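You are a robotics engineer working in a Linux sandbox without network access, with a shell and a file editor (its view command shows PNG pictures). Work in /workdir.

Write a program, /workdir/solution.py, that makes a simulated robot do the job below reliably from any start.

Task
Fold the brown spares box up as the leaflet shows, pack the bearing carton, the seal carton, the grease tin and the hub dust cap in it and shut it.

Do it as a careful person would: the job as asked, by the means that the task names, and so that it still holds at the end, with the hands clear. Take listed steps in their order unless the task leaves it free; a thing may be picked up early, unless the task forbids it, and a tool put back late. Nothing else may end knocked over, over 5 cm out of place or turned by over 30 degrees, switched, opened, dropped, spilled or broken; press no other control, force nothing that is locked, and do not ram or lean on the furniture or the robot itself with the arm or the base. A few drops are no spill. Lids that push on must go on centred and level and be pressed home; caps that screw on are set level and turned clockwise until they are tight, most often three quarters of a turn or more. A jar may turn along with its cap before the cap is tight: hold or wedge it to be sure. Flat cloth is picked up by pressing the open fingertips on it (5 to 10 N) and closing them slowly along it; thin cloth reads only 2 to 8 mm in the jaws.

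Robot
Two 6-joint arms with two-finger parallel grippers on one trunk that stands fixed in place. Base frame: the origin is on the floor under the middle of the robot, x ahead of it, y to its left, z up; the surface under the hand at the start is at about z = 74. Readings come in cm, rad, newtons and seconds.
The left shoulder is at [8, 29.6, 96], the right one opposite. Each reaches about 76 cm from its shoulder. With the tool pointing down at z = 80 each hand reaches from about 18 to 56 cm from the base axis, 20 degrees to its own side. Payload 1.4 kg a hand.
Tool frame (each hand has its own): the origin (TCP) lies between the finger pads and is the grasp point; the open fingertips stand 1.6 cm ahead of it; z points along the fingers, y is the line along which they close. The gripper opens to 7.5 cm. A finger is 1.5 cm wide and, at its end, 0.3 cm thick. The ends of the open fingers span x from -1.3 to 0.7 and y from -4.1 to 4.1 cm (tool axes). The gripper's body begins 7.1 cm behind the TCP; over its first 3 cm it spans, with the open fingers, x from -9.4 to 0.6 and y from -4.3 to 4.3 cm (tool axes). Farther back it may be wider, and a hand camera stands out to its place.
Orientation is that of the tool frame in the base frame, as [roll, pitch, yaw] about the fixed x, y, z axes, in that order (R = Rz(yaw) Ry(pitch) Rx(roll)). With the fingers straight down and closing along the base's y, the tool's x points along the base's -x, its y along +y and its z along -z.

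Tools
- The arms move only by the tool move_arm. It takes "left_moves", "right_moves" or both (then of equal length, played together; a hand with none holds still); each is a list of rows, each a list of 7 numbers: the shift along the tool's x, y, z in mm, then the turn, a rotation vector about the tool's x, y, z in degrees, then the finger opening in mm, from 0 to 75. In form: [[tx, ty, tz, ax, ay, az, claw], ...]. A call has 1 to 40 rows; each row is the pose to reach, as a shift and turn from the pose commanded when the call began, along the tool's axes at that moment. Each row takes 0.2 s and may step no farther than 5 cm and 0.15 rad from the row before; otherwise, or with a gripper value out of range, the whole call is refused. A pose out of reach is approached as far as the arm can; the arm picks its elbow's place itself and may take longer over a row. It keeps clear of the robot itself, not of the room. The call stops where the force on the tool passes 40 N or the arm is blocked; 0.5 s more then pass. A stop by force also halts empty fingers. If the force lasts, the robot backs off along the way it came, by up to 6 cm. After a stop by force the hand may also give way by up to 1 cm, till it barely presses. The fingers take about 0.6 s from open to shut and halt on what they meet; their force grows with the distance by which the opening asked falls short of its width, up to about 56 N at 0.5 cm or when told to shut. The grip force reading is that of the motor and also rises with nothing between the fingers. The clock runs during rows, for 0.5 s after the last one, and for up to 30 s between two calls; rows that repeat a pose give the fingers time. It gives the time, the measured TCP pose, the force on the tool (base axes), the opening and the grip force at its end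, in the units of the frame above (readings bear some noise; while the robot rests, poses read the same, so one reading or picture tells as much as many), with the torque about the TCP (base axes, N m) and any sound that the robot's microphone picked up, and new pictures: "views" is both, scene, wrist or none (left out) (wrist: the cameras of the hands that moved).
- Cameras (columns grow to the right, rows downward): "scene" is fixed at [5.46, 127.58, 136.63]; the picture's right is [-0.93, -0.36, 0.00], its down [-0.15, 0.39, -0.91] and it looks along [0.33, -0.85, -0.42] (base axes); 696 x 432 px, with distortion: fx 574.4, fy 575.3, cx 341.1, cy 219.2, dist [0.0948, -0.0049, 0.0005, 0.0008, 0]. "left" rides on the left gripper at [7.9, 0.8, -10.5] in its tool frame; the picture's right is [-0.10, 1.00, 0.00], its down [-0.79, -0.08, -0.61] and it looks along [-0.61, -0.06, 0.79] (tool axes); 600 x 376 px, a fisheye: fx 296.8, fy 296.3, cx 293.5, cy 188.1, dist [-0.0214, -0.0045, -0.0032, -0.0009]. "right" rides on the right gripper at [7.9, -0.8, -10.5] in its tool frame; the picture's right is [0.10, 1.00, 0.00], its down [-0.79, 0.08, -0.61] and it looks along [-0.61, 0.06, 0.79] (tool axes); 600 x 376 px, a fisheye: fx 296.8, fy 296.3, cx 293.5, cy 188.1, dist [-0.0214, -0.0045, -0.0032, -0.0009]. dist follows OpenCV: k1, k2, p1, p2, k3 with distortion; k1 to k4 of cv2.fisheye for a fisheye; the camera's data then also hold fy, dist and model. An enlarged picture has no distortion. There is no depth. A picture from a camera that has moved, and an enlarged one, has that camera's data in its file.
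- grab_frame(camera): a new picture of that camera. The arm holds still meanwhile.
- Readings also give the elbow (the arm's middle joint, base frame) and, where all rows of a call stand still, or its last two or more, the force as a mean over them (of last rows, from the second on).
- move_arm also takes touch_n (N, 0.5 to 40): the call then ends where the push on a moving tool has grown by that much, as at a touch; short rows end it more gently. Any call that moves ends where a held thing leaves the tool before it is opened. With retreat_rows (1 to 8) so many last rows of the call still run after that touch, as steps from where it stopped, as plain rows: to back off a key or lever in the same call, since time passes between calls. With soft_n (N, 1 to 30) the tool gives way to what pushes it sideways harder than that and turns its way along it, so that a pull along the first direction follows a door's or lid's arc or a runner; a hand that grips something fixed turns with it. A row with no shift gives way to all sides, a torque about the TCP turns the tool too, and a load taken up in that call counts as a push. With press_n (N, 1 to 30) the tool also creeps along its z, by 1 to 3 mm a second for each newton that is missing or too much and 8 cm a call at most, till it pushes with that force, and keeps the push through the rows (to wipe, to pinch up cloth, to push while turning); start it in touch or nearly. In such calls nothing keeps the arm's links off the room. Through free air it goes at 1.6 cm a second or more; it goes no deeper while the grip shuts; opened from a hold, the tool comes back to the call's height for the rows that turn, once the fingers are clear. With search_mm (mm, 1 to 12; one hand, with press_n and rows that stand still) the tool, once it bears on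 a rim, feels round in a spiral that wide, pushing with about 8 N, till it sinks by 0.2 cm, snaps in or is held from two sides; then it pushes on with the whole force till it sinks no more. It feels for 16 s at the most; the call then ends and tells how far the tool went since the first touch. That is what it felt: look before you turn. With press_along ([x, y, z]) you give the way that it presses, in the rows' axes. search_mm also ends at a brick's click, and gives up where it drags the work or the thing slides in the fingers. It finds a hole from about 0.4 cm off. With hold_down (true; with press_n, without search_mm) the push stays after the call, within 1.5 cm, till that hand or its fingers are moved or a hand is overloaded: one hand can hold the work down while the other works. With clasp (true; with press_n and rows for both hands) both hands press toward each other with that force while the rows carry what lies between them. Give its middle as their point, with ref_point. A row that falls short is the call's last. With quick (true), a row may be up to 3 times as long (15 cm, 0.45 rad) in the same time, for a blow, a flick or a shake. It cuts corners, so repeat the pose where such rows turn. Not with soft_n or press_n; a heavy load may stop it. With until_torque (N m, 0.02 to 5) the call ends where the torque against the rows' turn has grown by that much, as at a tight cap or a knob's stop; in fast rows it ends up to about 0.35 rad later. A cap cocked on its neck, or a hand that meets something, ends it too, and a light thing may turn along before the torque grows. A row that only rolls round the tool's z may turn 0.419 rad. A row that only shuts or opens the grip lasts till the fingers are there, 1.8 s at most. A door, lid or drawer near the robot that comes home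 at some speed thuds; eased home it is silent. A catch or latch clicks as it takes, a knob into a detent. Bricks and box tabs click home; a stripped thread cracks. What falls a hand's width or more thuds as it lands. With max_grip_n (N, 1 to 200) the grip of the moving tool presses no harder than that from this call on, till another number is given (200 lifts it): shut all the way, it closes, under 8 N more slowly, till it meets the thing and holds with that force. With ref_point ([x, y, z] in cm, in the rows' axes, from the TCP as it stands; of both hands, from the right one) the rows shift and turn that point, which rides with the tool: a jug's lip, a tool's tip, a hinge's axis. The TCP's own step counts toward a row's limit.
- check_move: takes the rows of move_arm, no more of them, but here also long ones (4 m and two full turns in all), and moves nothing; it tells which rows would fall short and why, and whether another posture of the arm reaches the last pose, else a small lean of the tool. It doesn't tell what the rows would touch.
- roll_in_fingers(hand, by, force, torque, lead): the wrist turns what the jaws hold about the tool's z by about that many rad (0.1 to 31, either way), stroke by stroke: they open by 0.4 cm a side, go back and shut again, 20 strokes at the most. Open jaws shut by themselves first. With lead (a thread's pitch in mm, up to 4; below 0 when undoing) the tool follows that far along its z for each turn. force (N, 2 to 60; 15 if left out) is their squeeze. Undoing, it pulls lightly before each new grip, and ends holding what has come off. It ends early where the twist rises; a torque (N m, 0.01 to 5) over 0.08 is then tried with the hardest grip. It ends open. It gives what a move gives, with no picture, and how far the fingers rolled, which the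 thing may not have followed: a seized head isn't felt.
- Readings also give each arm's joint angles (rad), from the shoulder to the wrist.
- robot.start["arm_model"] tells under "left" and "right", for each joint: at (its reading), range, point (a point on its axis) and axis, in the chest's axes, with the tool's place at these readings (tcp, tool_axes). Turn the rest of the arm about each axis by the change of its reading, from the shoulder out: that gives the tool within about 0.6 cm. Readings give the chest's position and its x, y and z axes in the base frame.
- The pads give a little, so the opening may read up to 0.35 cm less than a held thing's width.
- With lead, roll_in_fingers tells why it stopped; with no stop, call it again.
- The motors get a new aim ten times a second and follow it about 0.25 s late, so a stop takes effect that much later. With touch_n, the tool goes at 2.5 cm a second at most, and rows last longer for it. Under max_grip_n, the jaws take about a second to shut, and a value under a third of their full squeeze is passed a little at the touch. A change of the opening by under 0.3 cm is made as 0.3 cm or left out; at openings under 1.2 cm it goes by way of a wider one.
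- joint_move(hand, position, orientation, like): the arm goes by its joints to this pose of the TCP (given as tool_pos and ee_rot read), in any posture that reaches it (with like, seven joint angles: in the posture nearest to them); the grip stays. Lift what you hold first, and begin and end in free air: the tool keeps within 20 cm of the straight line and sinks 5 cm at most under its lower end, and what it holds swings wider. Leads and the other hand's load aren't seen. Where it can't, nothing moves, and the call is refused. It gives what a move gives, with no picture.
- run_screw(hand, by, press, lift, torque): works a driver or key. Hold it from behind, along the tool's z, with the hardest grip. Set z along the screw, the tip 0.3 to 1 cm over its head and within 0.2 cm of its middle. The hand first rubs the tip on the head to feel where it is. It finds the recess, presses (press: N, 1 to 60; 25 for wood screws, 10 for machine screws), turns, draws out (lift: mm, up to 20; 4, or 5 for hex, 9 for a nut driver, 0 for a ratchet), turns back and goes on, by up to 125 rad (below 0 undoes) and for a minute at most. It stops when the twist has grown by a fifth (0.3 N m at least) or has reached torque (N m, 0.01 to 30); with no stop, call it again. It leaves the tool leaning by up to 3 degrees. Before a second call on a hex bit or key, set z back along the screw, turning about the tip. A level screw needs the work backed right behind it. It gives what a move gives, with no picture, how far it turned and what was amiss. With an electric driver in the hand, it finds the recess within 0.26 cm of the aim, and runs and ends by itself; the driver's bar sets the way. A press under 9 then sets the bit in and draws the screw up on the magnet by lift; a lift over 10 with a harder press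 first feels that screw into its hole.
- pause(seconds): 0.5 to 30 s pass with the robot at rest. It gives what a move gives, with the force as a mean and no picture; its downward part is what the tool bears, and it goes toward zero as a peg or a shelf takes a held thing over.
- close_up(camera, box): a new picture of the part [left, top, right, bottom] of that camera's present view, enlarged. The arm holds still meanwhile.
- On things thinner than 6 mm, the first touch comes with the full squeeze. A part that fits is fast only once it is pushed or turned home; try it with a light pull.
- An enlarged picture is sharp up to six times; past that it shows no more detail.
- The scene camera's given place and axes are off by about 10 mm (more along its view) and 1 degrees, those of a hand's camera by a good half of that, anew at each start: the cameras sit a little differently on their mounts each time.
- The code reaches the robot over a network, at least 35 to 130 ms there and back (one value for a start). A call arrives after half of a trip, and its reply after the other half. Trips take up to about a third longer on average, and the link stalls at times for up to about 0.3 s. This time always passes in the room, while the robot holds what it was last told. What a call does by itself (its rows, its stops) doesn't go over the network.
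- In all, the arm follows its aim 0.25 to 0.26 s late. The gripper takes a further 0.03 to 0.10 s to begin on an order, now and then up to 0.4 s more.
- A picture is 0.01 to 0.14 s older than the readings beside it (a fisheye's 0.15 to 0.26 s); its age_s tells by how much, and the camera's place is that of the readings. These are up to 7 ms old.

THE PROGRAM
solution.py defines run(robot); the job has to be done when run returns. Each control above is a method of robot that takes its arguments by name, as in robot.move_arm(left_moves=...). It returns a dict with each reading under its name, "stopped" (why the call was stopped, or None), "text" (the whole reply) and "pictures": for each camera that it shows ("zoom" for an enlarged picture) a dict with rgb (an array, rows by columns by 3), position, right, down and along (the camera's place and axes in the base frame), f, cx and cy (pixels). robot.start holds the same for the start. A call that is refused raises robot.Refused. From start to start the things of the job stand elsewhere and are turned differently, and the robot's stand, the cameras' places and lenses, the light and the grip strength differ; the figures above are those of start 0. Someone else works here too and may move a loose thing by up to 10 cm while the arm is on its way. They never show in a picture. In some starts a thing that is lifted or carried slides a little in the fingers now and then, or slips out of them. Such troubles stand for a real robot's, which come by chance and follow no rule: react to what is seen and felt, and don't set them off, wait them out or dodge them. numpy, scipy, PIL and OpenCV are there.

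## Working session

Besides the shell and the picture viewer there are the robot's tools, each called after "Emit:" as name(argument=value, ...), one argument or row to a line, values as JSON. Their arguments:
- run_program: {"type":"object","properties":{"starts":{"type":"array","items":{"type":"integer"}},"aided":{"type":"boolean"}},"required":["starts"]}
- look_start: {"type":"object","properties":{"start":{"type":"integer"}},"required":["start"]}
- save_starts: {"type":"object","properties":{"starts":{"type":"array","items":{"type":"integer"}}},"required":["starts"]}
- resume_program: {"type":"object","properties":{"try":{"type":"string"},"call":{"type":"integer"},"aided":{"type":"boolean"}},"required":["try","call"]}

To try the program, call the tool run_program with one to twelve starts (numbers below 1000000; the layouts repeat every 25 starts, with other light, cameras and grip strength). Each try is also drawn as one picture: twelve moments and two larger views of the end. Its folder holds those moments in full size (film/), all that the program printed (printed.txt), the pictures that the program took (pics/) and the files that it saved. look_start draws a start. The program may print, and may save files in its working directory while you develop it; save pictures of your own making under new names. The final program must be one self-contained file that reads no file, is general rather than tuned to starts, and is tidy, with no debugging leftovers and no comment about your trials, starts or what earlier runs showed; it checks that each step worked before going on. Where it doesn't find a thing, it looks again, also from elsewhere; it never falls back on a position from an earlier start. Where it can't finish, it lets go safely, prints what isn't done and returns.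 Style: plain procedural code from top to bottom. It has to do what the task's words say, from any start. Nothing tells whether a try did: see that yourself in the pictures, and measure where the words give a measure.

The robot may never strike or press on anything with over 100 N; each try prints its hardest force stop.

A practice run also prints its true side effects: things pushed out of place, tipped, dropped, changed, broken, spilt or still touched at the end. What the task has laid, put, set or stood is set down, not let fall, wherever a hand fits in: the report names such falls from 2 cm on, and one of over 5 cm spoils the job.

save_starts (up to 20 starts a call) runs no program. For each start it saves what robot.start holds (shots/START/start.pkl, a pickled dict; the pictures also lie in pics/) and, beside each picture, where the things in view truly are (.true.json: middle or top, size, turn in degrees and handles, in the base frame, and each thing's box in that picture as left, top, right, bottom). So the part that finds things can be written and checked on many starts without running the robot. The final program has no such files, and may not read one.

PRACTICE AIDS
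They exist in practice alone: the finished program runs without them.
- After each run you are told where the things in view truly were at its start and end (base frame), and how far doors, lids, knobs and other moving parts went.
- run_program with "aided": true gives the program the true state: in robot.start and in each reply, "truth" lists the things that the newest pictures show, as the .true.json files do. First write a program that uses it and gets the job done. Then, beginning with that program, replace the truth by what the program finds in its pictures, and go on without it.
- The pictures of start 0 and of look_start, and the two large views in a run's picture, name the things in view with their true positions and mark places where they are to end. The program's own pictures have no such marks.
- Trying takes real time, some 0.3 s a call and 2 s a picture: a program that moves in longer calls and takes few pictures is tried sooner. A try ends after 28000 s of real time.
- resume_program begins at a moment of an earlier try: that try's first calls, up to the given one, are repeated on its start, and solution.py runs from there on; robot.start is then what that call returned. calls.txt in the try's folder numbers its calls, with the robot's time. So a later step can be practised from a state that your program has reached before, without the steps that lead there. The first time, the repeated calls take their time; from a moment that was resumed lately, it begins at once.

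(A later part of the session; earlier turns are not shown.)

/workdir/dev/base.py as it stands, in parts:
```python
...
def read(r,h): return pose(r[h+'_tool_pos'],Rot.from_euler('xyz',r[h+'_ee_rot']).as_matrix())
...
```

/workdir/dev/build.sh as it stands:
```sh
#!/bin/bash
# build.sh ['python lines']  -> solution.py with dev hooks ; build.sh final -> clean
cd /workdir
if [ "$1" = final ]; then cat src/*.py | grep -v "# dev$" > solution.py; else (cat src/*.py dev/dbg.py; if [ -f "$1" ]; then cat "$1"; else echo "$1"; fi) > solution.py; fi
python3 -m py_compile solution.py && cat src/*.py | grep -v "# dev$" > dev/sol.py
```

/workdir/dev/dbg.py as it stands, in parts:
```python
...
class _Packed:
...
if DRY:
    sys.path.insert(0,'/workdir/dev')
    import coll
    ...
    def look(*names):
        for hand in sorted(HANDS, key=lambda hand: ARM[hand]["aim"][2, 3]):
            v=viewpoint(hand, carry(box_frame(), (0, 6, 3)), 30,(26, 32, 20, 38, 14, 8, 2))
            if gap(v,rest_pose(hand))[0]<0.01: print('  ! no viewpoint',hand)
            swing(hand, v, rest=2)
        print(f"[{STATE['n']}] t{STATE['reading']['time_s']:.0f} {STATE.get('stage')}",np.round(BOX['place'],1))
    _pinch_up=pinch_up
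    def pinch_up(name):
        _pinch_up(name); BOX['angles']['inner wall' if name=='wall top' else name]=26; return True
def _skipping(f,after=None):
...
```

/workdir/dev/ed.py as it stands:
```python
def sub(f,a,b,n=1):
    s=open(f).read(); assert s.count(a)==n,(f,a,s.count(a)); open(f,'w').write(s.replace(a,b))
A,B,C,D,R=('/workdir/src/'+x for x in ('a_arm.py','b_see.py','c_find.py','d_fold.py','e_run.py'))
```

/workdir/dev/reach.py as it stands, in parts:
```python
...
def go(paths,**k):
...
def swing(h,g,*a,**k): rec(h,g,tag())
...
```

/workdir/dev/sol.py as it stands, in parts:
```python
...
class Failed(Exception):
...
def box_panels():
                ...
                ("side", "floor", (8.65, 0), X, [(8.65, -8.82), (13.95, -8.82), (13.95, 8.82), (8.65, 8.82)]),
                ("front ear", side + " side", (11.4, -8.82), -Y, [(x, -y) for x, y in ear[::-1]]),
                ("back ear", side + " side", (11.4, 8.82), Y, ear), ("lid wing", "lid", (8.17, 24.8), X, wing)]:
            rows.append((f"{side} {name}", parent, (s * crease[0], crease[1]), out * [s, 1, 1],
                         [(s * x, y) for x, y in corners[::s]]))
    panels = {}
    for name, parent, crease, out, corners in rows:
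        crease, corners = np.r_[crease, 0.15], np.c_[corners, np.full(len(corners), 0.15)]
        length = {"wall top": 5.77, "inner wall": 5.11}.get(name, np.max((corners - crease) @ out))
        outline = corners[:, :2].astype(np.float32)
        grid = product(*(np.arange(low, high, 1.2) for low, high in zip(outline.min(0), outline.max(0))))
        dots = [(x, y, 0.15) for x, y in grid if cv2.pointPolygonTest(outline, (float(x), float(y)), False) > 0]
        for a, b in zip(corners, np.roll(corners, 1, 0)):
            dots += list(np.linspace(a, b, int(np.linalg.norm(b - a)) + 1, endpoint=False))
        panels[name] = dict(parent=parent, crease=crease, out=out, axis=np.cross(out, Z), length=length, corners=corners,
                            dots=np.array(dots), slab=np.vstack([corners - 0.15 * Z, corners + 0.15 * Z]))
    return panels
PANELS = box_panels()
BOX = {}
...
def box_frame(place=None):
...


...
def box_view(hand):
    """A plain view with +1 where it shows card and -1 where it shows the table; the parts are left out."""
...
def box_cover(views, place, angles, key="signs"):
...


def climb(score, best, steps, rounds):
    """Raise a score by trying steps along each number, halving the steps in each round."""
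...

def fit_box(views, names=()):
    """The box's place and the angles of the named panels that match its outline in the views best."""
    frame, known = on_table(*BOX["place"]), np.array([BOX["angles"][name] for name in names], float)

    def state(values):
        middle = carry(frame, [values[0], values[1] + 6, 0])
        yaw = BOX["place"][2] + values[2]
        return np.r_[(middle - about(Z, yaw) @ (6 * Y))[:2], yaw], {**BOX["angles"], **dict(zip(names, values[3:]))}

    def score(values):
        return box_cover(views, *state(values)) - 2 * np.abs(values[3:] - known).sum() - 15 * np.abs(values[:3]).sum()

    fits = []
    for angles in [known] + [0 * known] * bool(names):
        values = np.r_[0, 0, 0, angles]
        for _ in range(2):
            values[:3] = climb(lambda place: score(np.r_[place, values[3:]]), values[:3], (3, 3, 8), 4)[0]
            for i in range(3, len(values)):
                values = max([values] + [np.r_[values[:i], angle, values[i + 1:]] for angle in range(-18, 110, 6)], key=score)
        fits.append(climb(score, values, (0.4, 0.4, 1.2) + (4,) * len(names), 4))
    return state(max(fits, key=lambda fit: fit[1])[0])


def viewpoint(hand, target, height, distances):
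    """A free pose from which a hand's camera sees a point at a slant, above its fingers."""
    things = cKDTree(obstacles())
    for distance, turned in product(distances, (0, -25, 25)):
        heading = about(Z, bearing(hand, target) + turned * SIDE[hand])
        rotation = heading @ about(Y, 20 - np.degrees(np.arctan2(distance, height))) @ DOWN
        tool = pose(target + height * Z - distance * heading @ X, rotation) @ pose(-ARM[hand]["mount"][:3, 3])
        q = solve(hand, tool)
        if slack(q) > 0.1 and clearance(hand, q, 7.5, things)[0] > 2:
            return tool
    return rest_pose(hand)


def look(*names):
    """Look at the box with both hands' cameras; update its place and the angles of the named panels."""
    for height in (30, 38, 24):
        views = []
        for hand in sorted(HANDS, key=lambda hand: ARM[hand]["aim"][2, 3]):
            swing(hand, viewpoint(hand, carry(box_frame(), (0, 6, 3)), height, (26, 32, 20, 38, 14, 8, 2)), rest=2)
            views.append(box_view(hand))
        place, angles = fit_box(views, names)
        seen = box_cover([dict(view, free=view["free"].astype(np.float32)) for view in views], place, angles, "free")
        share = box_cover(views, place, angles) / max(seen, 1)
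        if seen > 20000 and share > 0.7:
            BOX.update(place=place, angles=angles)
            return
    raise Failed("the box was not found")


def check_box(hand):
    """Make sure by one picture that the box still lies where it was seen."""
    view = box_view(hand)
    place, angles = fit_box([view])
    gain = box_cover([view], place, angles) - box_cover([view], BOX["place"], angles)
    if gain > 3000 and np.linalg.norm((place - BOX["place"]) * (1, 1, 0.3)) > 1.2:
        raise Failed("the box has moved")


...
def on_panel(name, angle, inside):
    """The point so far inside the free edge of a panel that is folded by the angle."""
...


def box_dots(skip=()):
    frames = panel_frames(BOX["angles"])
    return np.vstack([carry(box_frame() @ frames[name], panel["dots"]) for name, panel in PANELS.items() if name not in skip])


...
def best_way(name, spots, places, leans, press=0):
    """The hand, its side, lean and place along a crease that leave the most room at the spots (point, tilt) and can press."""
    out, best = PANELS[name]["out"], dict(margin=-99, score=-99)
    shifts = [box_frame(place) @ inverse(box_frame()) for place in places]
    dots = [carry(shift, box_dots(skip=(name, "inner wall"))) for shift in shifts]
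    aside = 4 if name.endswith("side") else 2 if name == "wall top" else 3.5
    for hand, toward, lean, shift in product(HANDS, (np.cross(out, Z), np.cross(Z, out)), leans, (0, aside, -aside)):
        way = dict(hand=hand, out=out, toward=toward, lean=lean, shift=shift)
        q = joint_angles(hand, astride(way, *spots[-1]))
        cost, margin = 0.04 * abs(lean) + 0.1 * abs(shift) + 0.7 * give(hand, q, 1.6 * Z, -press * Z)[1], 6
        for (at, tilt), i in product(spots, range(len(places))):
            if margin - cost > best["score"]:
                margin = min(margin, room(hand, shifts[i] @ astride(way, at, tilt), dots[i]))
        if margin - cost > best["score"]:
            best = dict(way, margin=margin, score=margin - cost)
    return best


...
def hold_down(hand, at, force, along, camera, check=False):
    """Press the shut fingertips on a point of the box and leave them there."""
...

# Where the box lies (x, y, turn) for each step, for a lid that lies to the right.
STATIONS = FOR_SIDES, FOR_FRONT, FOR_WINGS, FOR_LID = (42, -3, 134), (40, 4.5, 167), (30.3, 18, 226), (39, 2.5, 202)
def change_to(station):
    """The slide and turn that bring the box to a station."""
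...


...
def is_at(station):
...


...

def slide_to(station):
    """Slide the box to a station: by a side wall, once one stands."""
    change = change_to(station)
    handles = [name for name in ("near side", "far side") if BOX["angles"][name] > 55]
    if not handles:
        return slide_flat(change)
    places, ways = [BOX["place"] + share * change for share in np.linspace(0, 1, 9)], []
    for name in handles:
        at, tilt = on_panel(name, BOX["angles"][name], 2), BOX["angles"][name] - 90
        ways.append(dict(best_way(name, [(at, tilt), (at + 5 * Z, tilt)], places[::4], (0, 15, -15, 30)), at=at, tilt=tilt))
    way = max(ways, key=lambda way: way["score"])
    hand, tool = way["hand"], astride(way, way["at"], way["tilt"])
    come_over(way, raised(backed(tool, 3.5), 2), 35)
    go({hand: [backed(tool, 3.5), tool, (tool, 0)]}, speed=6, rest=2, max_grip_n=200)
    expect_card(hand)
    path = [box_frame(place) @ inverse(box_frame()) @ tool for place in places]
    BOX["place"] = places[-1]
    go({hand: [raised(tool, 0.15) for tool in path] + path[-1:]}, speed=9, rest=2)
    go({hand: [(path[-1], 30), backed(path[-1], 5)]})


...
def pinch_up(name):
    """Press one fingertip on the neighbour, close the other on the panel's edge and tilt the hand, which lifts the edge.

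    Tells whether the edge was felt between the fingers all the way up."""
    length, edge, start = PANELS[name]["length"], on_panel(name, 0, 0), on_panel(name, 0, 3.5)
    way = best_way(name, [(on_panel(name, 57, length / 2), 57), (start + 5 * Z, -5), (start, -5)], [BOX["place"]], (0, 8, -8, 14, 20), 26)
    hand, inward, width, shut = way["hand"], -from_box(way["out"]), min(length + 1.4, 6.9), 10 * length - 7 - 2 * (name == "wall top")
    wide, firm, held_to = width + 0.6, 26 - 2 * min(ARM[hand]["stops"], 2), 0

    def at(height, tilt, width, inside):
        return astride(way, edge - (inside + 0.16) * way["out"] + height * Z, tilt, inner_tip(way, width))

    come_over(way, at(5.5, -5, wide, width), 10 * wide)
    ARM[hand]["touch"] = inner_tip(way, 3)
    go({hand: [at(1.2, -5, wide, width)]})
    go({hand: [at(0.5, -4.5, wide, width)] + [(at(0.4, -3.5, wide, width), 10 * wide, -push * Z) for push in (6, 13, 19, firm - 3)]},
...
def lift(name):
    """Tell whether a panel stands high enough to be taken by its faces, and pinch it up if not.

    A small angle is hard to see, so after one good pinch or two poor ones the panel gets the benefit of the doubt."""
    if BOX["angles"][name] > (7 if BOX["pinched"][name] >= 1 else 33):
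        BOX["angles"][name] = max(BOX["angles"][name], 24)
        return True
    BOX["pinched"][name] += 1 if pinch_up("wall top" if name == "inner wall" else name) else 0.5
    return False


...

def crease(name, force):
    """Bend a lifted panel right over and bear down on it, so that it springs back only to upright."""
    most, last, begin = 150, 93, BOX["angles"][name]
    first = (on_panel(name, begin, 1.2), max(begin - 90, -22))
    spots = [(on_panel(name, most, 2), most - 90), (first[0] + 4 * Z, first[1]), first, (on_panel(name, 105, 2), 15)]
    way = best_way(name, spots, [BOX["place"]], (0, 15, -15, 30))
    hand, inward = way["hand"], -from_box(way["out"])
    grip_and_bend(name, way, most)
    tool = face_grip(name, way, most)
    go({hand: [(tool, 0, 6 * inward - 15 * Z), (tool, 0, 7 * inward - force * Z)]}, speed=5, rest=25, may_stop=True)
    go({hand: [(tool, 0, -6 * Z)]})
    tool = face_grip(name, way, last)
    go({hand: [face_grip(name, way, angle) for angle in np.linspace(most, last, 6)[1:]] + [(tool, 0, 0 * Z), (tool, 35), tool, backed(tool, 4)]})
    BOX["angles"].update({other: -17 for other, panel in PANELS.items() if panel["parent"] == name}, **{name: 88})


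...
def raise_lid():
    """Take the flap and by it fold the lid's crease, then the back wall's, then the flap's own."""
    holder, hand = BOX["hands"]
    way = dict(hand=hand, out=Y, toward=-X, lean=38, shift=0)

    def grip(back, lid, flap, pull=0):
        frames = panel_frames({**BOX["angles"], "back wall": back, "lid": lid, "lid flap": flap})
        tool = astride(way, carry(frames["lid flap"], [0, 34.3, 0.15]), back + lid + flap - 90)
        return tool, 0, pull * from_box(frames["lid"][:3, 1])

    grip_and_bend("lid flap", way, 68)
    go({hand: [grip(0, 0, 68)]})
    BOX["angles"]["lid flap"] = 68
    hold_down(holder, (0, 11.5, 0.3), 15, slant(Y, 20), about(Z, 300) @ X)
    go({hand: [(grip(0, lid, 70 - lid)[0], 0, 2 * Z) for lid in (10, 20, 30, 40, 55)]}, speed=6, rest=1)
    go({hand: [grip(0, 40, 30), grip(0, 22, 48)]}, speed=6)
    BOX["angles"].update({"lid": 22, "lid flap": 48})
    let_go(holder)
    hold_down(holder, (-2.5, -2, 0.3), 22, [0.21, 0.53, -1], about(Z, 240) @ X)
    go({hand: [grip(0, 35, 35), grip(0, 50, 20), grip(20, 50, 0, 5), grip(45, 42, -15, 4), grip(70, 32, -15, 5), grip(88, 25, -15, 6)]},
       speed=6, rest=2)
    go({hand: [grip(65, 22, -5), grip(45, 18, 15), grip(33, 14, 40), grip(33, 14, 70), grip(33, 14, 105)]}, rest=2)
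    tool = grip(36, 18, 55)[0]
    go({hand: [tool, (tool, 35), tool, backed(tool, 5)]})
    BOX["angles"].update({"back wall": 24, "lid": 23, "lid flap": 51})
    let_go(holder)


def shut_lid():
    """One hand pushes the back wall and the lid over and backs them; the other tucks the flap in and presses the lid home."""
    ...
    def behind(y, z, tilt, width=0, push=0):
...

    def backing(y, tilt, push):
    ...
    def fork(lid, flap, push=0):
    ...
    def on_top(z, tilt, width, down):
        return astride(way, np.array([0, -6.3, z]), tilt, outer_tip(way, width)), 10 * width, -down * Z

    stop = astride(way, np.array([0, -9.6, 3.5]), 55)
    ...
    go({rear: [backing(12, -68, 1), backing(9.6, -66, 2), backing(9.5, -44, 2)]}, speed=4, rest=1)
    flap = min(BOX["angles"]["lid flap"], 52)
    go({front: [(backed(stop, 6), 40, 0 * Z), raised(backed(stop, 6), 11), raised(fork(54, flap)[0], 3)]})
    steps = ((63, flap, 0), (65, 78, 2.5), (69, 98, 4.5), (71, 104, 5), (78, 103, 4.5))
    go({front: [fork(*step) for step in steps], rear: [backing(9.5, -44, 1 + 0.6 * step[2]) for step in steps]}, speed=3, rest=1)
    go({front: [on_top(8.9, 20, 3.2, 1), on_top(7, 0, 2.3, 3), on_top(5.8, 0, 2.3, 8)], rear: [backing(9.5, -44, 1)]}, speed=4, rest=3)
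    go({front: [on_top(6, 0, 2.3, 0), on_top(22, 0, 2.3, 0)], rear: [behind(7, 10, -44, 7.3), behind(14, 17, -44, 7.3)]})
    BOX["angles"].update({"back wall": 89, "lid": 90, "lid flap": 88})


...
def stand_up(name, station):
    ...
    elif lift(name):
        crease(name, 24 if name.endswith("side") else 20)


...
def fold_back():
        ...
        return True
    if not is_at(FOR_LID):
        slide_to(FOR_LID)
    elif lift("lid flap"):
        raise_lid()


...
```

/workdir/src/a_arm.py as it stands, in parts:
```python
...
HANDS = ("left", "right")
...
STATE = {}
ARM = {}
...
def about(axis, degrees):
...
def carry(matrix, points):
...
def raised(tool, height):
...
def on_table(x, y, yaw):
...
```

```bash
cd /workdir && python3 - <<'E'
import sys; sys.path.insert(0,'/workdir/dev')
from ed import *
sub(D,"hold_down(holder, (-2.5, -2, 0.3), 22, [0.21, 0.53, -1], about(Z, 240) @ X)","hold_down(holder, (0, -2, 0.3), 22, [0.05, 0.63, -1], -Y)")
sub(D,'''def crease(name, force):
    """Bend a lifted panel right over and bear down on it, so that it springs back only to upright."""
    most, last, begin = 150, 93, BOX["angles"][name]
''','''def crease(name):
    """Bend a lifted panel right over and bear down on it, so that it springs back only to upright: a wing a little past it."""
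    begin, (most, last, force) = BOX["angles"][name], (150, 93, 24) if name.endswith("side") else (154, 99, 18)
''')
sub(D,"if panel[\"parent\"] == name}, **{name: 88})","if panel[\"parent\"] == name}, **{name: most - 62})")
sub(R,'''crease(name, 24 if name.endswith("side") else 20)''',"crease(name)")
sub(D,'''def slide_to(station):
    """Slide the box to a station: by a side wall, once one stands."""
    change = change_to(station)
    handles = [name for name in ("near side", "far side") if BOX["angles"][name] > 55]
''','''def slide_to(station, handles=SIDES):
    """Slide the box to a station: by a side wall, once one stands. In a locked box it is eased outward, out of the wing's way."""
    change, outward = change_to(station), 3 * (BOX["angles"]["front wall"] > 82)
    handles = [name for name in handles if BOX["angles"][name] > 55]
''')
sub(D,'''at, tilt = on_panel(name, BOX["angles"][name], 2), BOX["angles"][name] - 90''','''at, tilt = on_panel(name, BOX["angles"][name], 2), min(BOX["angles"][name], 88) - 90 - outward''')
sub(D,'''# Where the box lies (x, y, turn)''','''SIDES = ("near side", "far side")
# Where the box lies (x, y, turn)''')
sub(R,'''    if not is_at(FOR_LID):
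        slide_to(FOR_LID)
    else:
        shut_lid()
''','''    if STATE.pop("lid tried", False):  # a wing may have caught on a side wall that leans in
        for name in SIDES:
            slide_to(FOR_LID, [name])
    elif not is_at(FOR_LID):
        slide_to(FOR_LID)
    else:
        shut_lid()
        STATE["lid tried"] = True
''')
sub(D,'''    flap = min(BOX["angles"]["lid flap"], 52)
''','')
sub(D,"raised(fork(54, flap)[0], 3)","raised(fork(54, 51)[0], 3)")
sub(D,"((63, flap, 0),","((63, 51, 0),")
sub(C,'''    if gain > 3000 and np.linalg.norm((place - BOX["place"]) * (1, 1, 0.3)) > 1.2:''','''    if gain > 3000 and np.linalg.norm((place - BOX["place"]) * (1, 1, 0.3)) > (1.3 if angles["lid"] < 10 else 2.2):''')
# inner wall pinch without the special case
sub(B,'''length = {"wall top": 5.77, "inner wall": 5.11}.get(name, np.max((corners - crease) @ out))''','''length = 5.11 if name == "inner wall" else np.max((corners - crease) @ out)''')
sub(D,'''skip=(name, "inner wall"))''','''name)''')
sub(D,'''def box_dots(skip=()):''','''def box_dots(but=None):''')
sub(D,'''PANELS.items() if name not in skip])''','''PANELS.items() if name != but])''')
sub(D,'''2 if name == "wall top" else 3.5''','''2 if name == "inner wall" else 3.5''')
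sub(D,'''min(length + 1.4, 6.9), 10 * length - 7 - 2 * (name == "wall top")''','''length + 1.15, 10 * length - 7''')
sub(D,'''pinch_up("wall top" if name == "inner wall" else name)''','''pinch_up(name)''')
sub(D,"wide, firm, held_to = width + 0.6,","wide, firm, held_to = width + 0.8,")
old=open(C).read(); i=old.index('def fit_box('); j=old.index('def viewpoint(')
new='''def fit_box(views, names=()):
    """The box's place and the angles of the named panels that match its outline in the views best."""
    frame, known = on_table(*BOX["place"]), np.array([BOX["angles"][name] for name in names], float)
    in_a_row = all(PANELS[name]["crease"][0] == 0 for name in names)
    summed = np.tri(len(names)) if in_a_row else np.eye(len(names))  # panels in a row are searched by their angles to the table
    single = np.linalg.inv(summed)

    def state(values):
        middle = carry(frame, [values[0], values[1] + 6, 0])
        yaw = BOX["place"][2] + values[2]
        return np.r_[(middle - about(Z, yaw) @ (6 * Y))[:2], yaw], {**BOX["angles"], **dict(zip(names, single @ values[3:]))}

    def score(values):
        return box_cover(views, *state(values)) - 2 * np.abs(single @ values[3:] - known).sum() - 15 * np.abs(values[:3]).sum()

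    fits = []
    for share in (1, 0.5, 0) if names else (1,):
        values = np.r_[0, 0, 0, share * summed @ known]
        for _ in range(2):
            values[:3] = climb(lambda place: score(np.r_[place, values[3:]]), values[:3], (3, 3, 8), 4)[0]
            for i, way in enumerate(summed.T):
                values = max([values] + [values + np.r_[0, 0, 0, (angle - single[i] @ values[3:]) * way]
                                         for angle in range(-18, 110, 6)], key=score)
        fits.append(climb(score, values, (0.4, 0.4, 1.2) + (4,) * len(names), 4))
    return state(max(fits, key=lambda fit: fit[1])[0])


'''
open(C,'w').write(old[:i]+new+old[j:])
sub('/workdir/dev/dbg.py',"BOX['angles']['inner wall' if name=='wall top' else name]=26","BOX['angles'][name]=26")
E
dev/build.sh '' && time python3 dev/fits.py 'runs/061_start1[01]' 10 | cut -c1-200
```

```text
74 rms [0.16 0.21 0.91] cpu 0.9 2.015560518000001
ang mean abs 15.41 >8: 59 of 179
061_start10 552 [0.2 0.  0.7] 0.91 {'lid flap': (57, 18, 52)}
061_start10 568 [ 0.3  0.2 -1.2] 0.85 {'lid flap': (24, -8, 52)}
061_start10 584 [ 0.2  0.3 -1.1] 0.79 {'lid flap': (0, -30, 52)}
061_start10 600 [ 0.3  0.3 -1. ] 0.76 {'back wall': (62, 58, 46), 'lid': (4, 14, 30), 'lid flap': (-24, -42, 52)}
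061_start10 616 [ 0.4  0.3 -1.6] 0.74 {'back wall': (64, 57, 46), 'lid': (6, 16, 31), 'lid flap': (-39, -52, 52)}
061_start10 626 [ 0.4  0.5 -1.1] 0.84 {'back wall': (64, 56, 46), 'lid': (7, 14, 31), 'lid flap': (-44, -38, 52)}
061_start10 642 [ 0.4  0.4 -2.4] 0.76 {'back wall': (64, 60, 45), 'lid': (6, 11, 31), 'lid flap': (-42, -44, 51)}
061_start10 658 [ 0.3  0.2 -1. ] 0.74 {'back wall': (64, 62, 46), 'lid': (7, 8, 31), 'lid flap': (-42, -40, 51)}
061_start10 668 [0.1 0.2 0. ] 0.93 {'lid flap': (-42, 18, 51)}
061_start10 686 [0.2 0.3 0.4] 0.91 {'lid flap': (-44, 4, 51)}
061_start10 695 [0.1 0.2 0.2] 0.92 {'lid flap': (-45, 12, 51)}
061_start10 711 [ 0.3  0.4 -1.9] 0.79 {'back wall': (63, 63, 46), 'lid': (6, 7, 31), 'lid flap': (-42, -40, 51)}
061_start11 587 [ 0.1  0.2 -0.1] 0.82 {'lid flap': (88, 0, 62)}
061_start11 597 [-0.  -0.1 -0.7] 0.87 {'lid': (2, 10, 22), 'lid flap': (38, 39, 62)}
061_start11 614 [ 0.1  0.  -0.5] 0.8 {'lid flap': (88, -14, 69)}
061_start11 624 [ 0.1 -0.1  0.1] 0.82 {'lid': (0, 12, 23), 'lid flap': (4, -8, 69)}
061_start11 640 [ 0.3 -0.4  1.9] 0.71 {'back wall': (60, 57, 70), 'lid': (1, 10, 24), 'lid flap': (-6, -45, 69)}
061_start11 656 [ 0.3 -0.3  2.7] 0.68 {'back wall': (60, 58, 70), 'lid': (7, 9, 24), 'lid flap': (-44, -42, 70)}
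061_start11 660 [ 0.1 -0.   0.2] 0.71 {'back wall': (60, 47, 70), 'lid flap': (-44, -35, 70)}
061_start11 670 [ 0.1 -0.2  0. ] 0.8 {'lid flap': (-21, -22, 70)}
061_start11 686 [ 0.2 -0.3  2.1] 0.73 {'back wall': (56, 54, 70), 'lid': (9, 13, 24), 'lid flap': (-22, -44, 70)}
061_start11 696 [ 0.2 -0.4  1.5] 0.81 {'lid flap': (-43, -28, 70)}
061_start11 705 [ 0.2 -0.8  1.4] 0.8 {'back wall': (56, 54, 43), 'lid': (10, 12, 23), 'lid flap': (-36, -29, 70)}
061_start11 721 [ 0.2 -0.3  1. ] 0.76 {'back wall': (56, 55, 70), 'lid': (10, 12, 24), 'lid flap': (-31, -42, 69)}
061_start11 737 [ 0.3 -0.4  1.7] 0.71 {'back wall': (56, 56, 70), 'lid': (10, 10, 24), 'lid flap': (-41, -46, 70)}
real	0m42.165s
user	1m11.420s
sys	0m0.970s
```

```bash
cd /workdir && cat dev/seen.py | head -30; python3 dev/seen.py 061_start11 614
```

```text
"""dev/seen.py run n : the views of a look with fitted (red) and true (green) outlines -> /tmp/a.png"""
import sys,pickle,glob,numpy as np,cv2
sys.path.insert(0,'/workdir/dev')
from sol import *
d=pickle.load(open(glob.glob(f'/workdir/runs/{sys.argv[1]}*')[0]+'/log.pkl','rb'))
rows=[]
for n in map(int,sys.argv[2:]):
    s=[s for s in d['seen'] if s['kind']=='box' and s['n']==n][0]; BOX.update(s['before']); ims=[]
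    for v in s['views']:
        im=v['rgb'].copy()
        for place,ang,col in ((s['place'],s['angles'],(255,0,0)),(s['true'][0],{**s['angles'],**s['true'][1]},(0,255,0))):
            if place is None: continue
            fr=panel_frames(ang)
            for k,p in PANELS.items():
                px=project(v,v['camera'],carry(box_frame(place)@fr[k],p['corners']))
                cv2.polylines(im,[np.clip(px*16,-9e4,9e4).astype(np.int32)],True,col,1,cv2.LINE_AA,4)
        ims.append(im[:390,60:740])
    rows.append(np.hstack(ims))
cv2.imwrite('/tmp/a.png',np.vstack(rows)[...,::-1])
```

View /tmp/a.png

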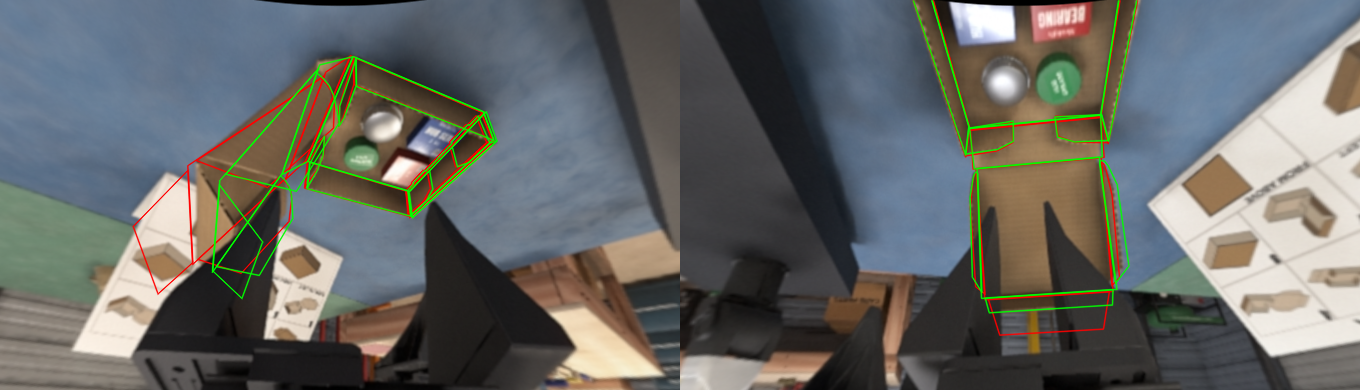

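```bash
cd /workdir && python3 - <<'E'
import sys; sys.path.insert(0,'/workdir/dev')
from ed import *
sub(C,'''    for share in (1, 0.5, 0) if names else (1,):
        values = np.r_[0, 0, 0, share * summed @ known]
''','''    for angles in (known, 0 * known, 0 * known + 88) if names else (known,):
        values = np.r_[0, 0, 0, summed @ angles]
''')
sub(C,'''        views = []
        for hand in sorted(HANDS, key=lambda hand: ARM[hand]["aim"][2, 3]):
            swing(hand, viewpoint(hand, carry(box_frame(), (0, 6, 3)), height, (26, 32, 20, 38, 14, 8, 2)), rest=2)
            views.append(box_view(hand))
''','''        for hand in sorted(HANDS, key=lambda hand: ARM[hand]["aim"][2, 3]):
            swing(hand, viewpoint(hand, carry(box_frame(), (0, 6, 3)), height, (26, 32, 20, 38, 14, 8, 2)), rest=2)
        views = [box_view(hand) for hand in HANDS]
''')
sub(D,'''    go({front: [on_top(6, 0, 2.3, 0), on_top(22, 0, 2.3, 0)], rear: [behind(7, 10, -44, 7.3), behind(14, 17, -44, 7.3)]})
    BOX["angles"].update({"back wall": 89, "lid": 90, "lid flap": 88})
''','''    go({front: [on_top(6, 0, 2.3, 0), on_top(14, 0, 2.3, 0), on_top(24, 0, 2.3, 0)],
        rear: [backing(14, -55, 0), behind(20, 8, -62), behind(26, 7, -55)]})
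    BOX["angles"].update({"back wall": 44, "lid": 25})  # the arms keep clear of an open lid till it is seen to be shut
''')
E
grep -h -E '^\[.*shutting' runs/060_start[024]/out.txt runs/061_start[35789]/out.txt | cut -c1-140; dev/build.sh ''; python3 dev/reach.py; python3 dev/fits.py 'runs/061_start[35789]' 10 | cut -c1-200; dev/dry 10 | grep -E '!|Try|Not|Err|route|calls|Trace|line|way' | head -30
```

```text
[579] t1397 shutting the lid: 38.7,2.9,-156 err 0.2,0.3,1.0 sh 0.92 B=85(88) lid=92(92) flap=88(88)
[548] t1307 shutting the lid: 37.9,2.9,-156 err 0.0,-0.1,-0.0 sh 0.96 B=89(88) lid=90(92) flap=88(88)
[503] t1236 shutting the lid: 38.9,-3.9,-24 err 0.0,0.1,-0.3 sh 0.94 B=89(88) lid=90(92) flap=88(88)
[542] t1309 shutting the lid: 39.0,1.8,-157 err -0.1,0.0,-0.4 sh 0.94 nBe=97(90) B=90(88) lid=90(92) flap=88(88)
[581] t1432 shutting the lid: 39.4,2.3,-156 err 0.0,0.1,0.2 sh 0.95 nBe=97(90) B=88(88) lid=92(92) flap=88(87)
[577] t1371 shutting the lid: 38.4,2.8,-156 err 0.1,0.2,-0.1 sh 0.94 nBe=97(90) B=86(88) lid=90(92) flap=88(88)
[519] t1265 shutting the lid: 38.9,2.6,-157 err -0.1,0.0,0.1 sh 0.95 nBe=97(90) B=88(88) lid=90(92) flap=88(88)
[593] t1450 shutting the lid: 38.4,2.5,-156 err 0.1,0.1,-0.2 sh 0.96 B=90(89) lid=90(92) flap=88(88)
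shut
  shut_lid:1490.2 left {'mid': (0.04, 4.0), 'm': -0.03, 'body': 22.2, 'j': 4.0, 'at': (1.4, -1.4, -4.5)}
raise_lid
raise_front
roll
  roll_over:1421.1 left {'mid': (0.09, 4.0), 'm': -0.05, 'body': 16.9, 'j': 4.0, 'at': (1.4, -1.4, -4.5)}
126 rms [0.11 0.12 0.5 ] cpu 1.0 1.8220570299999999
ang mean abs 1.76 >8: 4 of 276
061_start8 440 [ 0.  -0.1  1.6] 0.97 {'lid flap': (51, 34, 50)}
  way near side left [0, -1] 8 0 6
  way near side left [0, -1] 15 4 4.3
  way far side left [0, -1] 0 -4 6
  way far side left [0, -1] 15 0 3.6
  way near side left [0, -1] 0 0 6
  way far side left [0, -1] 15 -4 6
  way inner wall right [-1, 0] 8 -2 5.7
  way near side right [0, 1] -15 4 4.0
  way far side right [0, 1] 30 0 6
  way far lid wing right [0, 1] 14 -3.5 6
  way far lid wing right [0, 1] 30 0 -1.5
  ! grip_and_bend:1298 crease:1309 {'table': (0.11, 'r rail row20/21')}
  ! crease:1311 stand_up:1692 {'table': (0.11, 'r rail row27/28')}
  ! crease:1313 stand_up:1692 {'table': (0.11, 'r rail row1/2')}
  way near lid wing right [0, 1] 14 -3.5 6
  way near lid wing right [0, 1] 15 -3.5 -1.1
  way near side left [0, 1] -15 4 4.0
  way far side right [0, 1] 15 0 6
  way lid flap left [-1, 0] 0 -3.5 5.6
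  way near side right [0, 1] 0 -4 6.0
  way far side right [0, 1] 15 0 6
  way near side right [0, 1] 0 -4 6.0
  way far side right [0, 1] 15 0 6
  way near side right [0, 1] 0 -4 6.0
  way far side right [0, 1] 15 0 6
  way near side right [0, 1] 0 -4 6.0
  way far side right [0, 1] 15 0 6
  way near side right [0, 1] 0 -4 6.0
  way far side right [0, 1] 15 0 6
  way near side right [0, 1] 0 -4 6.0
```

```bash
cd /workdir && wc -l src/*.py dev/dbg.py && cat dev/build.sh && cat dev/dbg.py
```

```text
  449 src/a_arm.py
  352 src/b_see.py
  250 src/c_find.py
  461 src/d_fold.py
  283 src/e_run.py
  193 dev/dbg.py
 1988 total
#!/bin/bash
# build.sh ['python lines']  -> solution.py with dev hooks ; build.sh final -> clean
cd /workdir
if [ "$1" = final ]; then cat src/*.py | grep -v "# dev$" > solution.py; else (cat src/*.py dev/dbg.py; if [ -f "$1" ]; then cat "$1"; else echo "$1"; fi) > solution.py; fi
python3 -m py_compile solution.py && cat src/*.py | grep -v "# dev$" > dev/sol.py

# ---- development hooks
import pickle, time, os, sys, builtins, json, traceback, glob
DRY=os.environ.get('DRY')
LOG=[]; MARKS={}; SKIP=[]; TRUE={}; SEEN=[]
_out=open('out.txt','w')
def print(*a,**k):
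    builtins.print(*a,file=sys.stdout if DRY else _out,flush=True)
def _copy(x): return pickle.loads(pickle.dumps(x))
class _Packed:
    def __init__(s,a,kind): s.b=cv2.imencode(kind,a,[cv2.IMWRITE_JPEG_QUALITY,96,cv2.IMWRITE_JPEG_SAMPLING_FACTOR,cv2.IMWRITE_JPEG_SAMPLING_FACTOR_444] if kind=='.jpg' else [])[1]
    def __reduce__(s): return eval,("__import__('cv2').imdecode(b,-1)",{'b':s.b})
def _light(r):
    if not r.get('pictures'): return r
    return dict(r,pictures={k:dict(p,rgb=_Packed(p['rgb'],'.jpg')) for k,p in r['pictures'].items()})
_call=call
def call(name,**a):
    STATE['n']=STATE.get('n',0)+1
    r=_call(name,**a)
    for l in r.get('text','').splitlines():
        if 'heard' in l: print('  ~',STATE['n'],l[:120])
    for x in r.get('truth') or []: TRUE[x['name']]=dict(x,n=STATE['n'])
    LOG.append(dict(n=STATE['n'],name=name,args=a,r=_light(r),aim={h:ARM[h]['aim'] for h in HANDS},cmd={h:ARM[h]['command'] for h in HANDS},tool={h:tool_now(h) for h in HANDS},cams={c:camera_now(c) for c in ('scene',)+HANDS} if 'mount' in ARM['right'] else None,box=_copy(BOX)))
    return r
def _state():
    s={k:v for k,v in STATE.items() if k!='robot'}; s['reading']={k:v for k,v in s['reading'].items() if k!='pictures'}
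    return _copy(dict(ARM={h:{k:v for k,v in ARM[h].items() if k!='unwarp'} for h in HANDS},BOX=BOX,PARTS=PARTS,STATE=s))
def mark(name):
    STATE['stage']=name; MARKS[STATE.get('n',0)]=_state()
def restore(robot,run,n):
    d=pickle.load(open(glob.glob(f'/workdir/runs/{run}*')[0]+'/marks.pkl','rb')); m=d['marks'][n]
    ARM.update(m['ARM']); BOX.update(m['BOX']); STATE.update(m['STATE']); PARTS.update(m['PARTS']); STATE['robot']=robot
    if not isinstance(BOX.get('pinched'),dict): BOX['pinched']={k:int(k in BOX.get('pinched',())) for k in PANELS}
    robot.start['pictures']=d['pictures']; SKIP[:]=[STATE['stage']]; MARKS.update({k:v for k,v in d['marks'].items() if k<=n})
def save():
    pickle.dump(dict(marks=MARKS,pictures=STATE['robot'].start['pictures']),open('marks.pkl','wb'))
    pickle.dump(dict(log=LOG,seen=SEEN,start=STATE['robot'].start,**_state()),open('log.pkl','wb'))
SHORT={'near front ear':'nFe','far front ear':'fFe','near back ear':'nBe','far back ear':'fBe','near side':'nS','far side':'fS','front wall':'F','wall top':'top','inner wall':'inn','back wall':'B','lid':'lid','lid flap':'flap','far lid wing':'fW','near lid wing':'nW'}
def true_name(name):
    a,b=('right','left')[::BOX['mirror']]
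    return 'brown spares box '+name.replace('near',a).replace('far',b)
def true_box(age=12):
    t=TRUE.get('brown spares box'); n=STATE['n']
    place=np.array([*t['centre'][:2],t['yaw']]) if t and n-t['n']<age else None
    return place,{k:TRUE[true_name(k)]['now'] for k in SHORT if true_name(k) in TRUE and n-TRUE[true_name(k)]['n']<age}
def truth_line(age=1):
    place,ang=true_box(age); t=TRUE.get('brown spares box')
    return (f"box {place[0]},{place[1]},{place[2]:.0f} "+(f"tilt {t['tilt']} " if t['tilt'] else '') if place is not None else '')+' '.join(f'{SHORT[k]}={v:.0f}' for k,v in ang.items() if abs(v)>3 and abs(v-BOX['angles'][k])>3)
def gauge():
    if 'gauge' not in STATE:
        t=true_box(999)[0]
        STATE['gauge']=np.eye(4) if t is None else on_table(*BOX['place'])@inverse(on_table(*t))
        print('gauge',np.round(BOX['place']-t,1) if t is not None else None)
    return STATE['gauge']
def gauged(p):
    F=gauge()@on_table(*p); return np.array([F[0,3],F[1,3],np.degrees(np.arctan2(F[1,0],F[0,0]))])
def _pack(v): return dict({k:x for k,x in v.items() if k!='signs'},rgb=_Packed(v['rgb'],'.jpg'),free=_Packed(v['free'],'.png'))
def judge(views,names,place,angles,share):
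    t,ang=true_box(); t=None if t is None else gauged(t)
    SEEN.append(dict(kind='box',n=STATE['n'],views=[_pack(v) for v in views],names=names,before=_copy(BOX),parts=_copy(PARTS),place=place,angles=angles,true=(t,ang)))
    e='' if t is None else 'err %.1f,%.1f,%.1f'%(*(place-t)[:2],wrap(place[2]-t[2]))
    print(f"[{STATE['n']}] t{STATE['reading']['time_s']:.0f} {STATE.get('stage')}: {place[0]:.1f},{place[1]:.1f},{wrap(place[2]):.0f} {e} sh {share:.2f}",' '.join(f"{SHORT[k]}={angles[k]:.0f}({ang.get(k,np.nan):.0f})" for k in SHORT if k in names or abs(angles[k]-ang.get(k,angles[k]))>7))
def judge_part(name,view,place,score,quality):
    t=TRUE.get(name); t=gauged([*t['centre'][:2],t['yaw']]) if t and t['n']==STATE['n'] else None
    SEEN.append(dict(kind='part',n=STATE['n'],views=[_pack(view)],name=name,before=_copy(BOX),parts=_copy(PARTS),place=place,true=t))
    e='' if t is None else 'err %.1f,%.1f,%.0f'%(*(place-t)[:2],(place[2]-t[2]+45)%90-45 if PARTS[name]['square'] else 0)
    print(f"[{STATE['n']}] {name} {place[0]:.1f},{place[1]:.1f} {e} score {score:.2f} q {quality:.2f}")
def show(name,w):
    print('  way',name,*([w['hand'],w['toward'].astype(int).tolist()[:2],w['lean'],w['shift']] if 'hand' in w else []),round(w['margin'],1))
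def tell(label='',who=HANDS,cam='scene'):
    if not STATE.get('verbose',VERBOSE): return
    r=call('grab_frame',camera=cam); R=STATE['reading']
    F=inverse(box_frame())
    def one(h):
        q=read_joints(h); tau=STIFFNESS*(joint_angles(h,ARM[h]['command'])-q); w=np.array([1/.5,1/1.4,1/.9,1/.12,1/.09,1/.09])
        force=np.linalg.lstsq(leverage(h,q,ARM[h]['touch'])*w[:,None],tau*w,rcond=None)[0]
        T=F@tool_now(h)
        g=lambda v,n:' '.join(f'{x:.{n}f}' for x in v)
        return f"{h[0]} tip({g(carry(T,ARM[h]['touch']),1)}) F({g(F[:3,:3]@force,0)}) o{R[h+'_opening']}"
    print(f"    ({STATE['n']}) {label}: {truth_line()} |",*[one(h) for h in HANDS if h in who and tool_now(h)[2,3]<92])
    return r
VERBOSE=True
def peek(hand,at,r=2.0):
    return enlarge(hand,carry(box_frame(),[np.add(at,[a,b,c]) for a in(-r,r) for b in(-r,r) for c in (-r/2,r/2)]))
if DRY:
    sys.path.insert(0,'/workdir/dev')
    import coll
    def audit(tracks):
        n=max(map(len,tracks.values())); worst={}
        def note(k,v):
            if v<worst.get(k[0],(1e9,))[0]: worst[k[0]]=(round(float(v),2),k[1])
        for i in range(0,n):
            c={}
            for h in HANDS:
                q,g=(tracks[h][min(i,len(tracks[h])-1)][:2] if h in tracks else (ARM[h]['q'],ARM[h]['grip']))
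                c[h]=a=coll.capsules(globals(),h,q,g/10)
                if h in tracks:
                    m=np.minimum(q-JOINT_RANGE[:,0],JOINT_RANGE[:,1]-q); note(('slack',f'{h[0]} J{m.argmin()+1} row{i}/{n}'),m.min())
                    d=coll.platform(a); note(('body',f'{h[0]} {coll.NAMES[a[3][d.argmin()]]} row{i}/{n}'),d.min())
                    w=true_tool(h,q,0)@inverse(chain(h,q)[0]); d=np.minimum(carry(w,a[0])[:,2],carry(w,a[1])[:,2])-a[2]-TABLE; d[a[3]==0]=99
                    note(('table',f'{h[0]} {coll.NAMES[a[3][d.argmin()]]} row{i}/{n}'),d.min())
            d=coll.arm_arm(c['left'],c['right']); a,b=np.unravel_index(d.argmin(),d.shape)
            note(('arms',f"{coll.NAMES[c['left'][3][a]]}-{coll.NAMES[c['right'][3][b]]} row{i}/{n}"),d.min())
        bad={k:v for k,v in worst.items() if v[0]<dict(slack=0.015,body=1.5,table=0.2,arms=1.5)[k]}
        if bad:
            f=sys._getframe(1); where=[]
            while f:
                if f.f_code.co_name not in('play','go','swing','<module>','audit') and 'solution' in f.f_code.co_filename: where.append(f'{f.f_code.co_name}:{f.f_lineno}')
                f=f.f_back
            print('  ! '+' '.join(where[:2]),bad)
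    _play=play
    def play(tracks,**o):
        audit(tracks); return _play(tracks,**o)
    def call(name,**a):
        R=dict(STATE['reading'],stopped=None,text=''); STATE['n']=STATE.get('n',0)+1
        for h in HANDS:
            T=chain(h,ARM[h]['q'])[0]
            R.update({h+'_tool_pos':T[:3,3],h+'_ee_rot':Rotation.from_matrix(T[:3,:3]).as_euler('xyz'),h+'_opening':ARM[h]['grip']/10,h+'_finger_force':10})
        R['time_s']=R['time_s']+0.6+0.2*len(a.get('left_moves') or a.get('right_moves') or [])
        STATE['clicks']=2
        STATE['reading']=R; return R
    tell=peek=snap=save=check_box=expect_card=lambda *a,**k:None
    holds=sight_part=lambda *a:True
    def _things():
        o={}
        for f in glob.glob(f'/workdir/shots/{DRY}/pics/*.true.json'):
            t=json.load(open(f))
            for x in (t['things'] if isinstance(t,dict) else t): o[x['name']]=x
        return o
    def calibrate():
        t=_things()['brown spares box']
        BOX.update(pinched=dict.fromkeys(PANELS,0),angles=dict.fromkeys(PANELS,0.0),place=np.array([*t['centre'][:2],t['yaw']]))
        BOX["mirror"] = 1 if np.cos(np.radians(BOX["place"][2])) < 0 else -1
        BOX["hands"] = HANDS[::BOX["mirror"]]
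        for h in HANDS:
            ARM[h]["mount"] = inverse(read_tool(h)) @ camera_pose(STATE["robot"].start["pictures"][h]); swing(h,rest_pose(h))
        STATE['gauge']=np.eye(4); print('box',BOX['place'],BOX['mirror'])
    def survey():
        for k,x in _things().items():
            if k in PARTS and 'place' not in PARTS[k]: PARTS[k]['place']=np.array([*x['centre'][:2],x['yaw']]); print(' ',k,PARTS[k]['place'])
        c=carry(box_frame(),8*Y)[1]; STATE['busy']=cKDTree([(x,y) for x in range(14,90) for y in (max(c-57,-68),min(c+60,70))])
    def look(*names):
        for hand in sorted(HANDS, key=lambda hand: ARM[hand]["aim"][2, 3]):
            v=viewpoint(hand, carry(box_frame(), (0, 6, 3)), 30,(26, 32, 20, 38, 14, 8, 2))
            if gap(v,rest_pose(hand))[0]<0.01: print('  ! no viewpoint',hand)
            swing(hand, v, rest=2)
        print(f"[{STATE['n']}] t{STATE['reading']['time_s']:.0f} {STATE.get('stage')}",np.round(BOX['place'],1))
    _pinch_up=pinch_up
    def pinch_up(name):
        _pinch_up(name); BOX['angles'][name]=26; return True
def _skipping(f,after=None):
    def g(*a):
        if SKIP: return
        f(*a)
        if after: after()
    return g
calibrate=_skipping(calibrate,lambda:(gauge(),mark('survey')))
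_survey=survey
def survey():
    if SKIP and SKIP[0]!='survey': return
    SKIP.clear(); _survey()
    for k in PARTS:
        if k in TRUE:
            e=PARTS[k]['place'][:2]-gauged([*TRUE[k]['centre'][:2],0])[:2]
            if np.abs(e).max()>1: print('  survey err',k,e.round(1))
look=_skipping(look)
_work=work
STOP=[]
def _staged(what,step):
    def marked(*a):
        mark(what)
        if what in STOP: raise KeyboardInterrupt
        return step(*a)
    return marked
def work(what,panels,step,*a):
    if SKIP and SKIP[0]!=what: return
    SKIP.clear(); _work(what,panels,_staged(what,step),*a)
_move_part=move_part
def move_part(name,step):
    what=f'{step.__name__} {name}'
    if SKIP and SKIP[0]!=what: return
    SKIP.clear(); print(f"[{STATE['n']}]",what); _move_part(name,_staged(what,step))
_run=run; _start_arms=start_arms
RESUME=None
def start_arms(robot):
    if RESUME: restore(robot,*RESUME)
    else: _start_arms(robot)
def run(robot):
    t=time.process_time()
    try: _run(robot); tell('end')
    except KeyboardInterrupt: print('stopped at',STATE['stage'],STATE['n'])
    except Exception: print(traceback.format_exc()[-1500:])
    finally: save(); print('calls',STATE['n'],'t',round(STATE['reading']['time_s']),'cpu',round(time.process_time()-t))
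```

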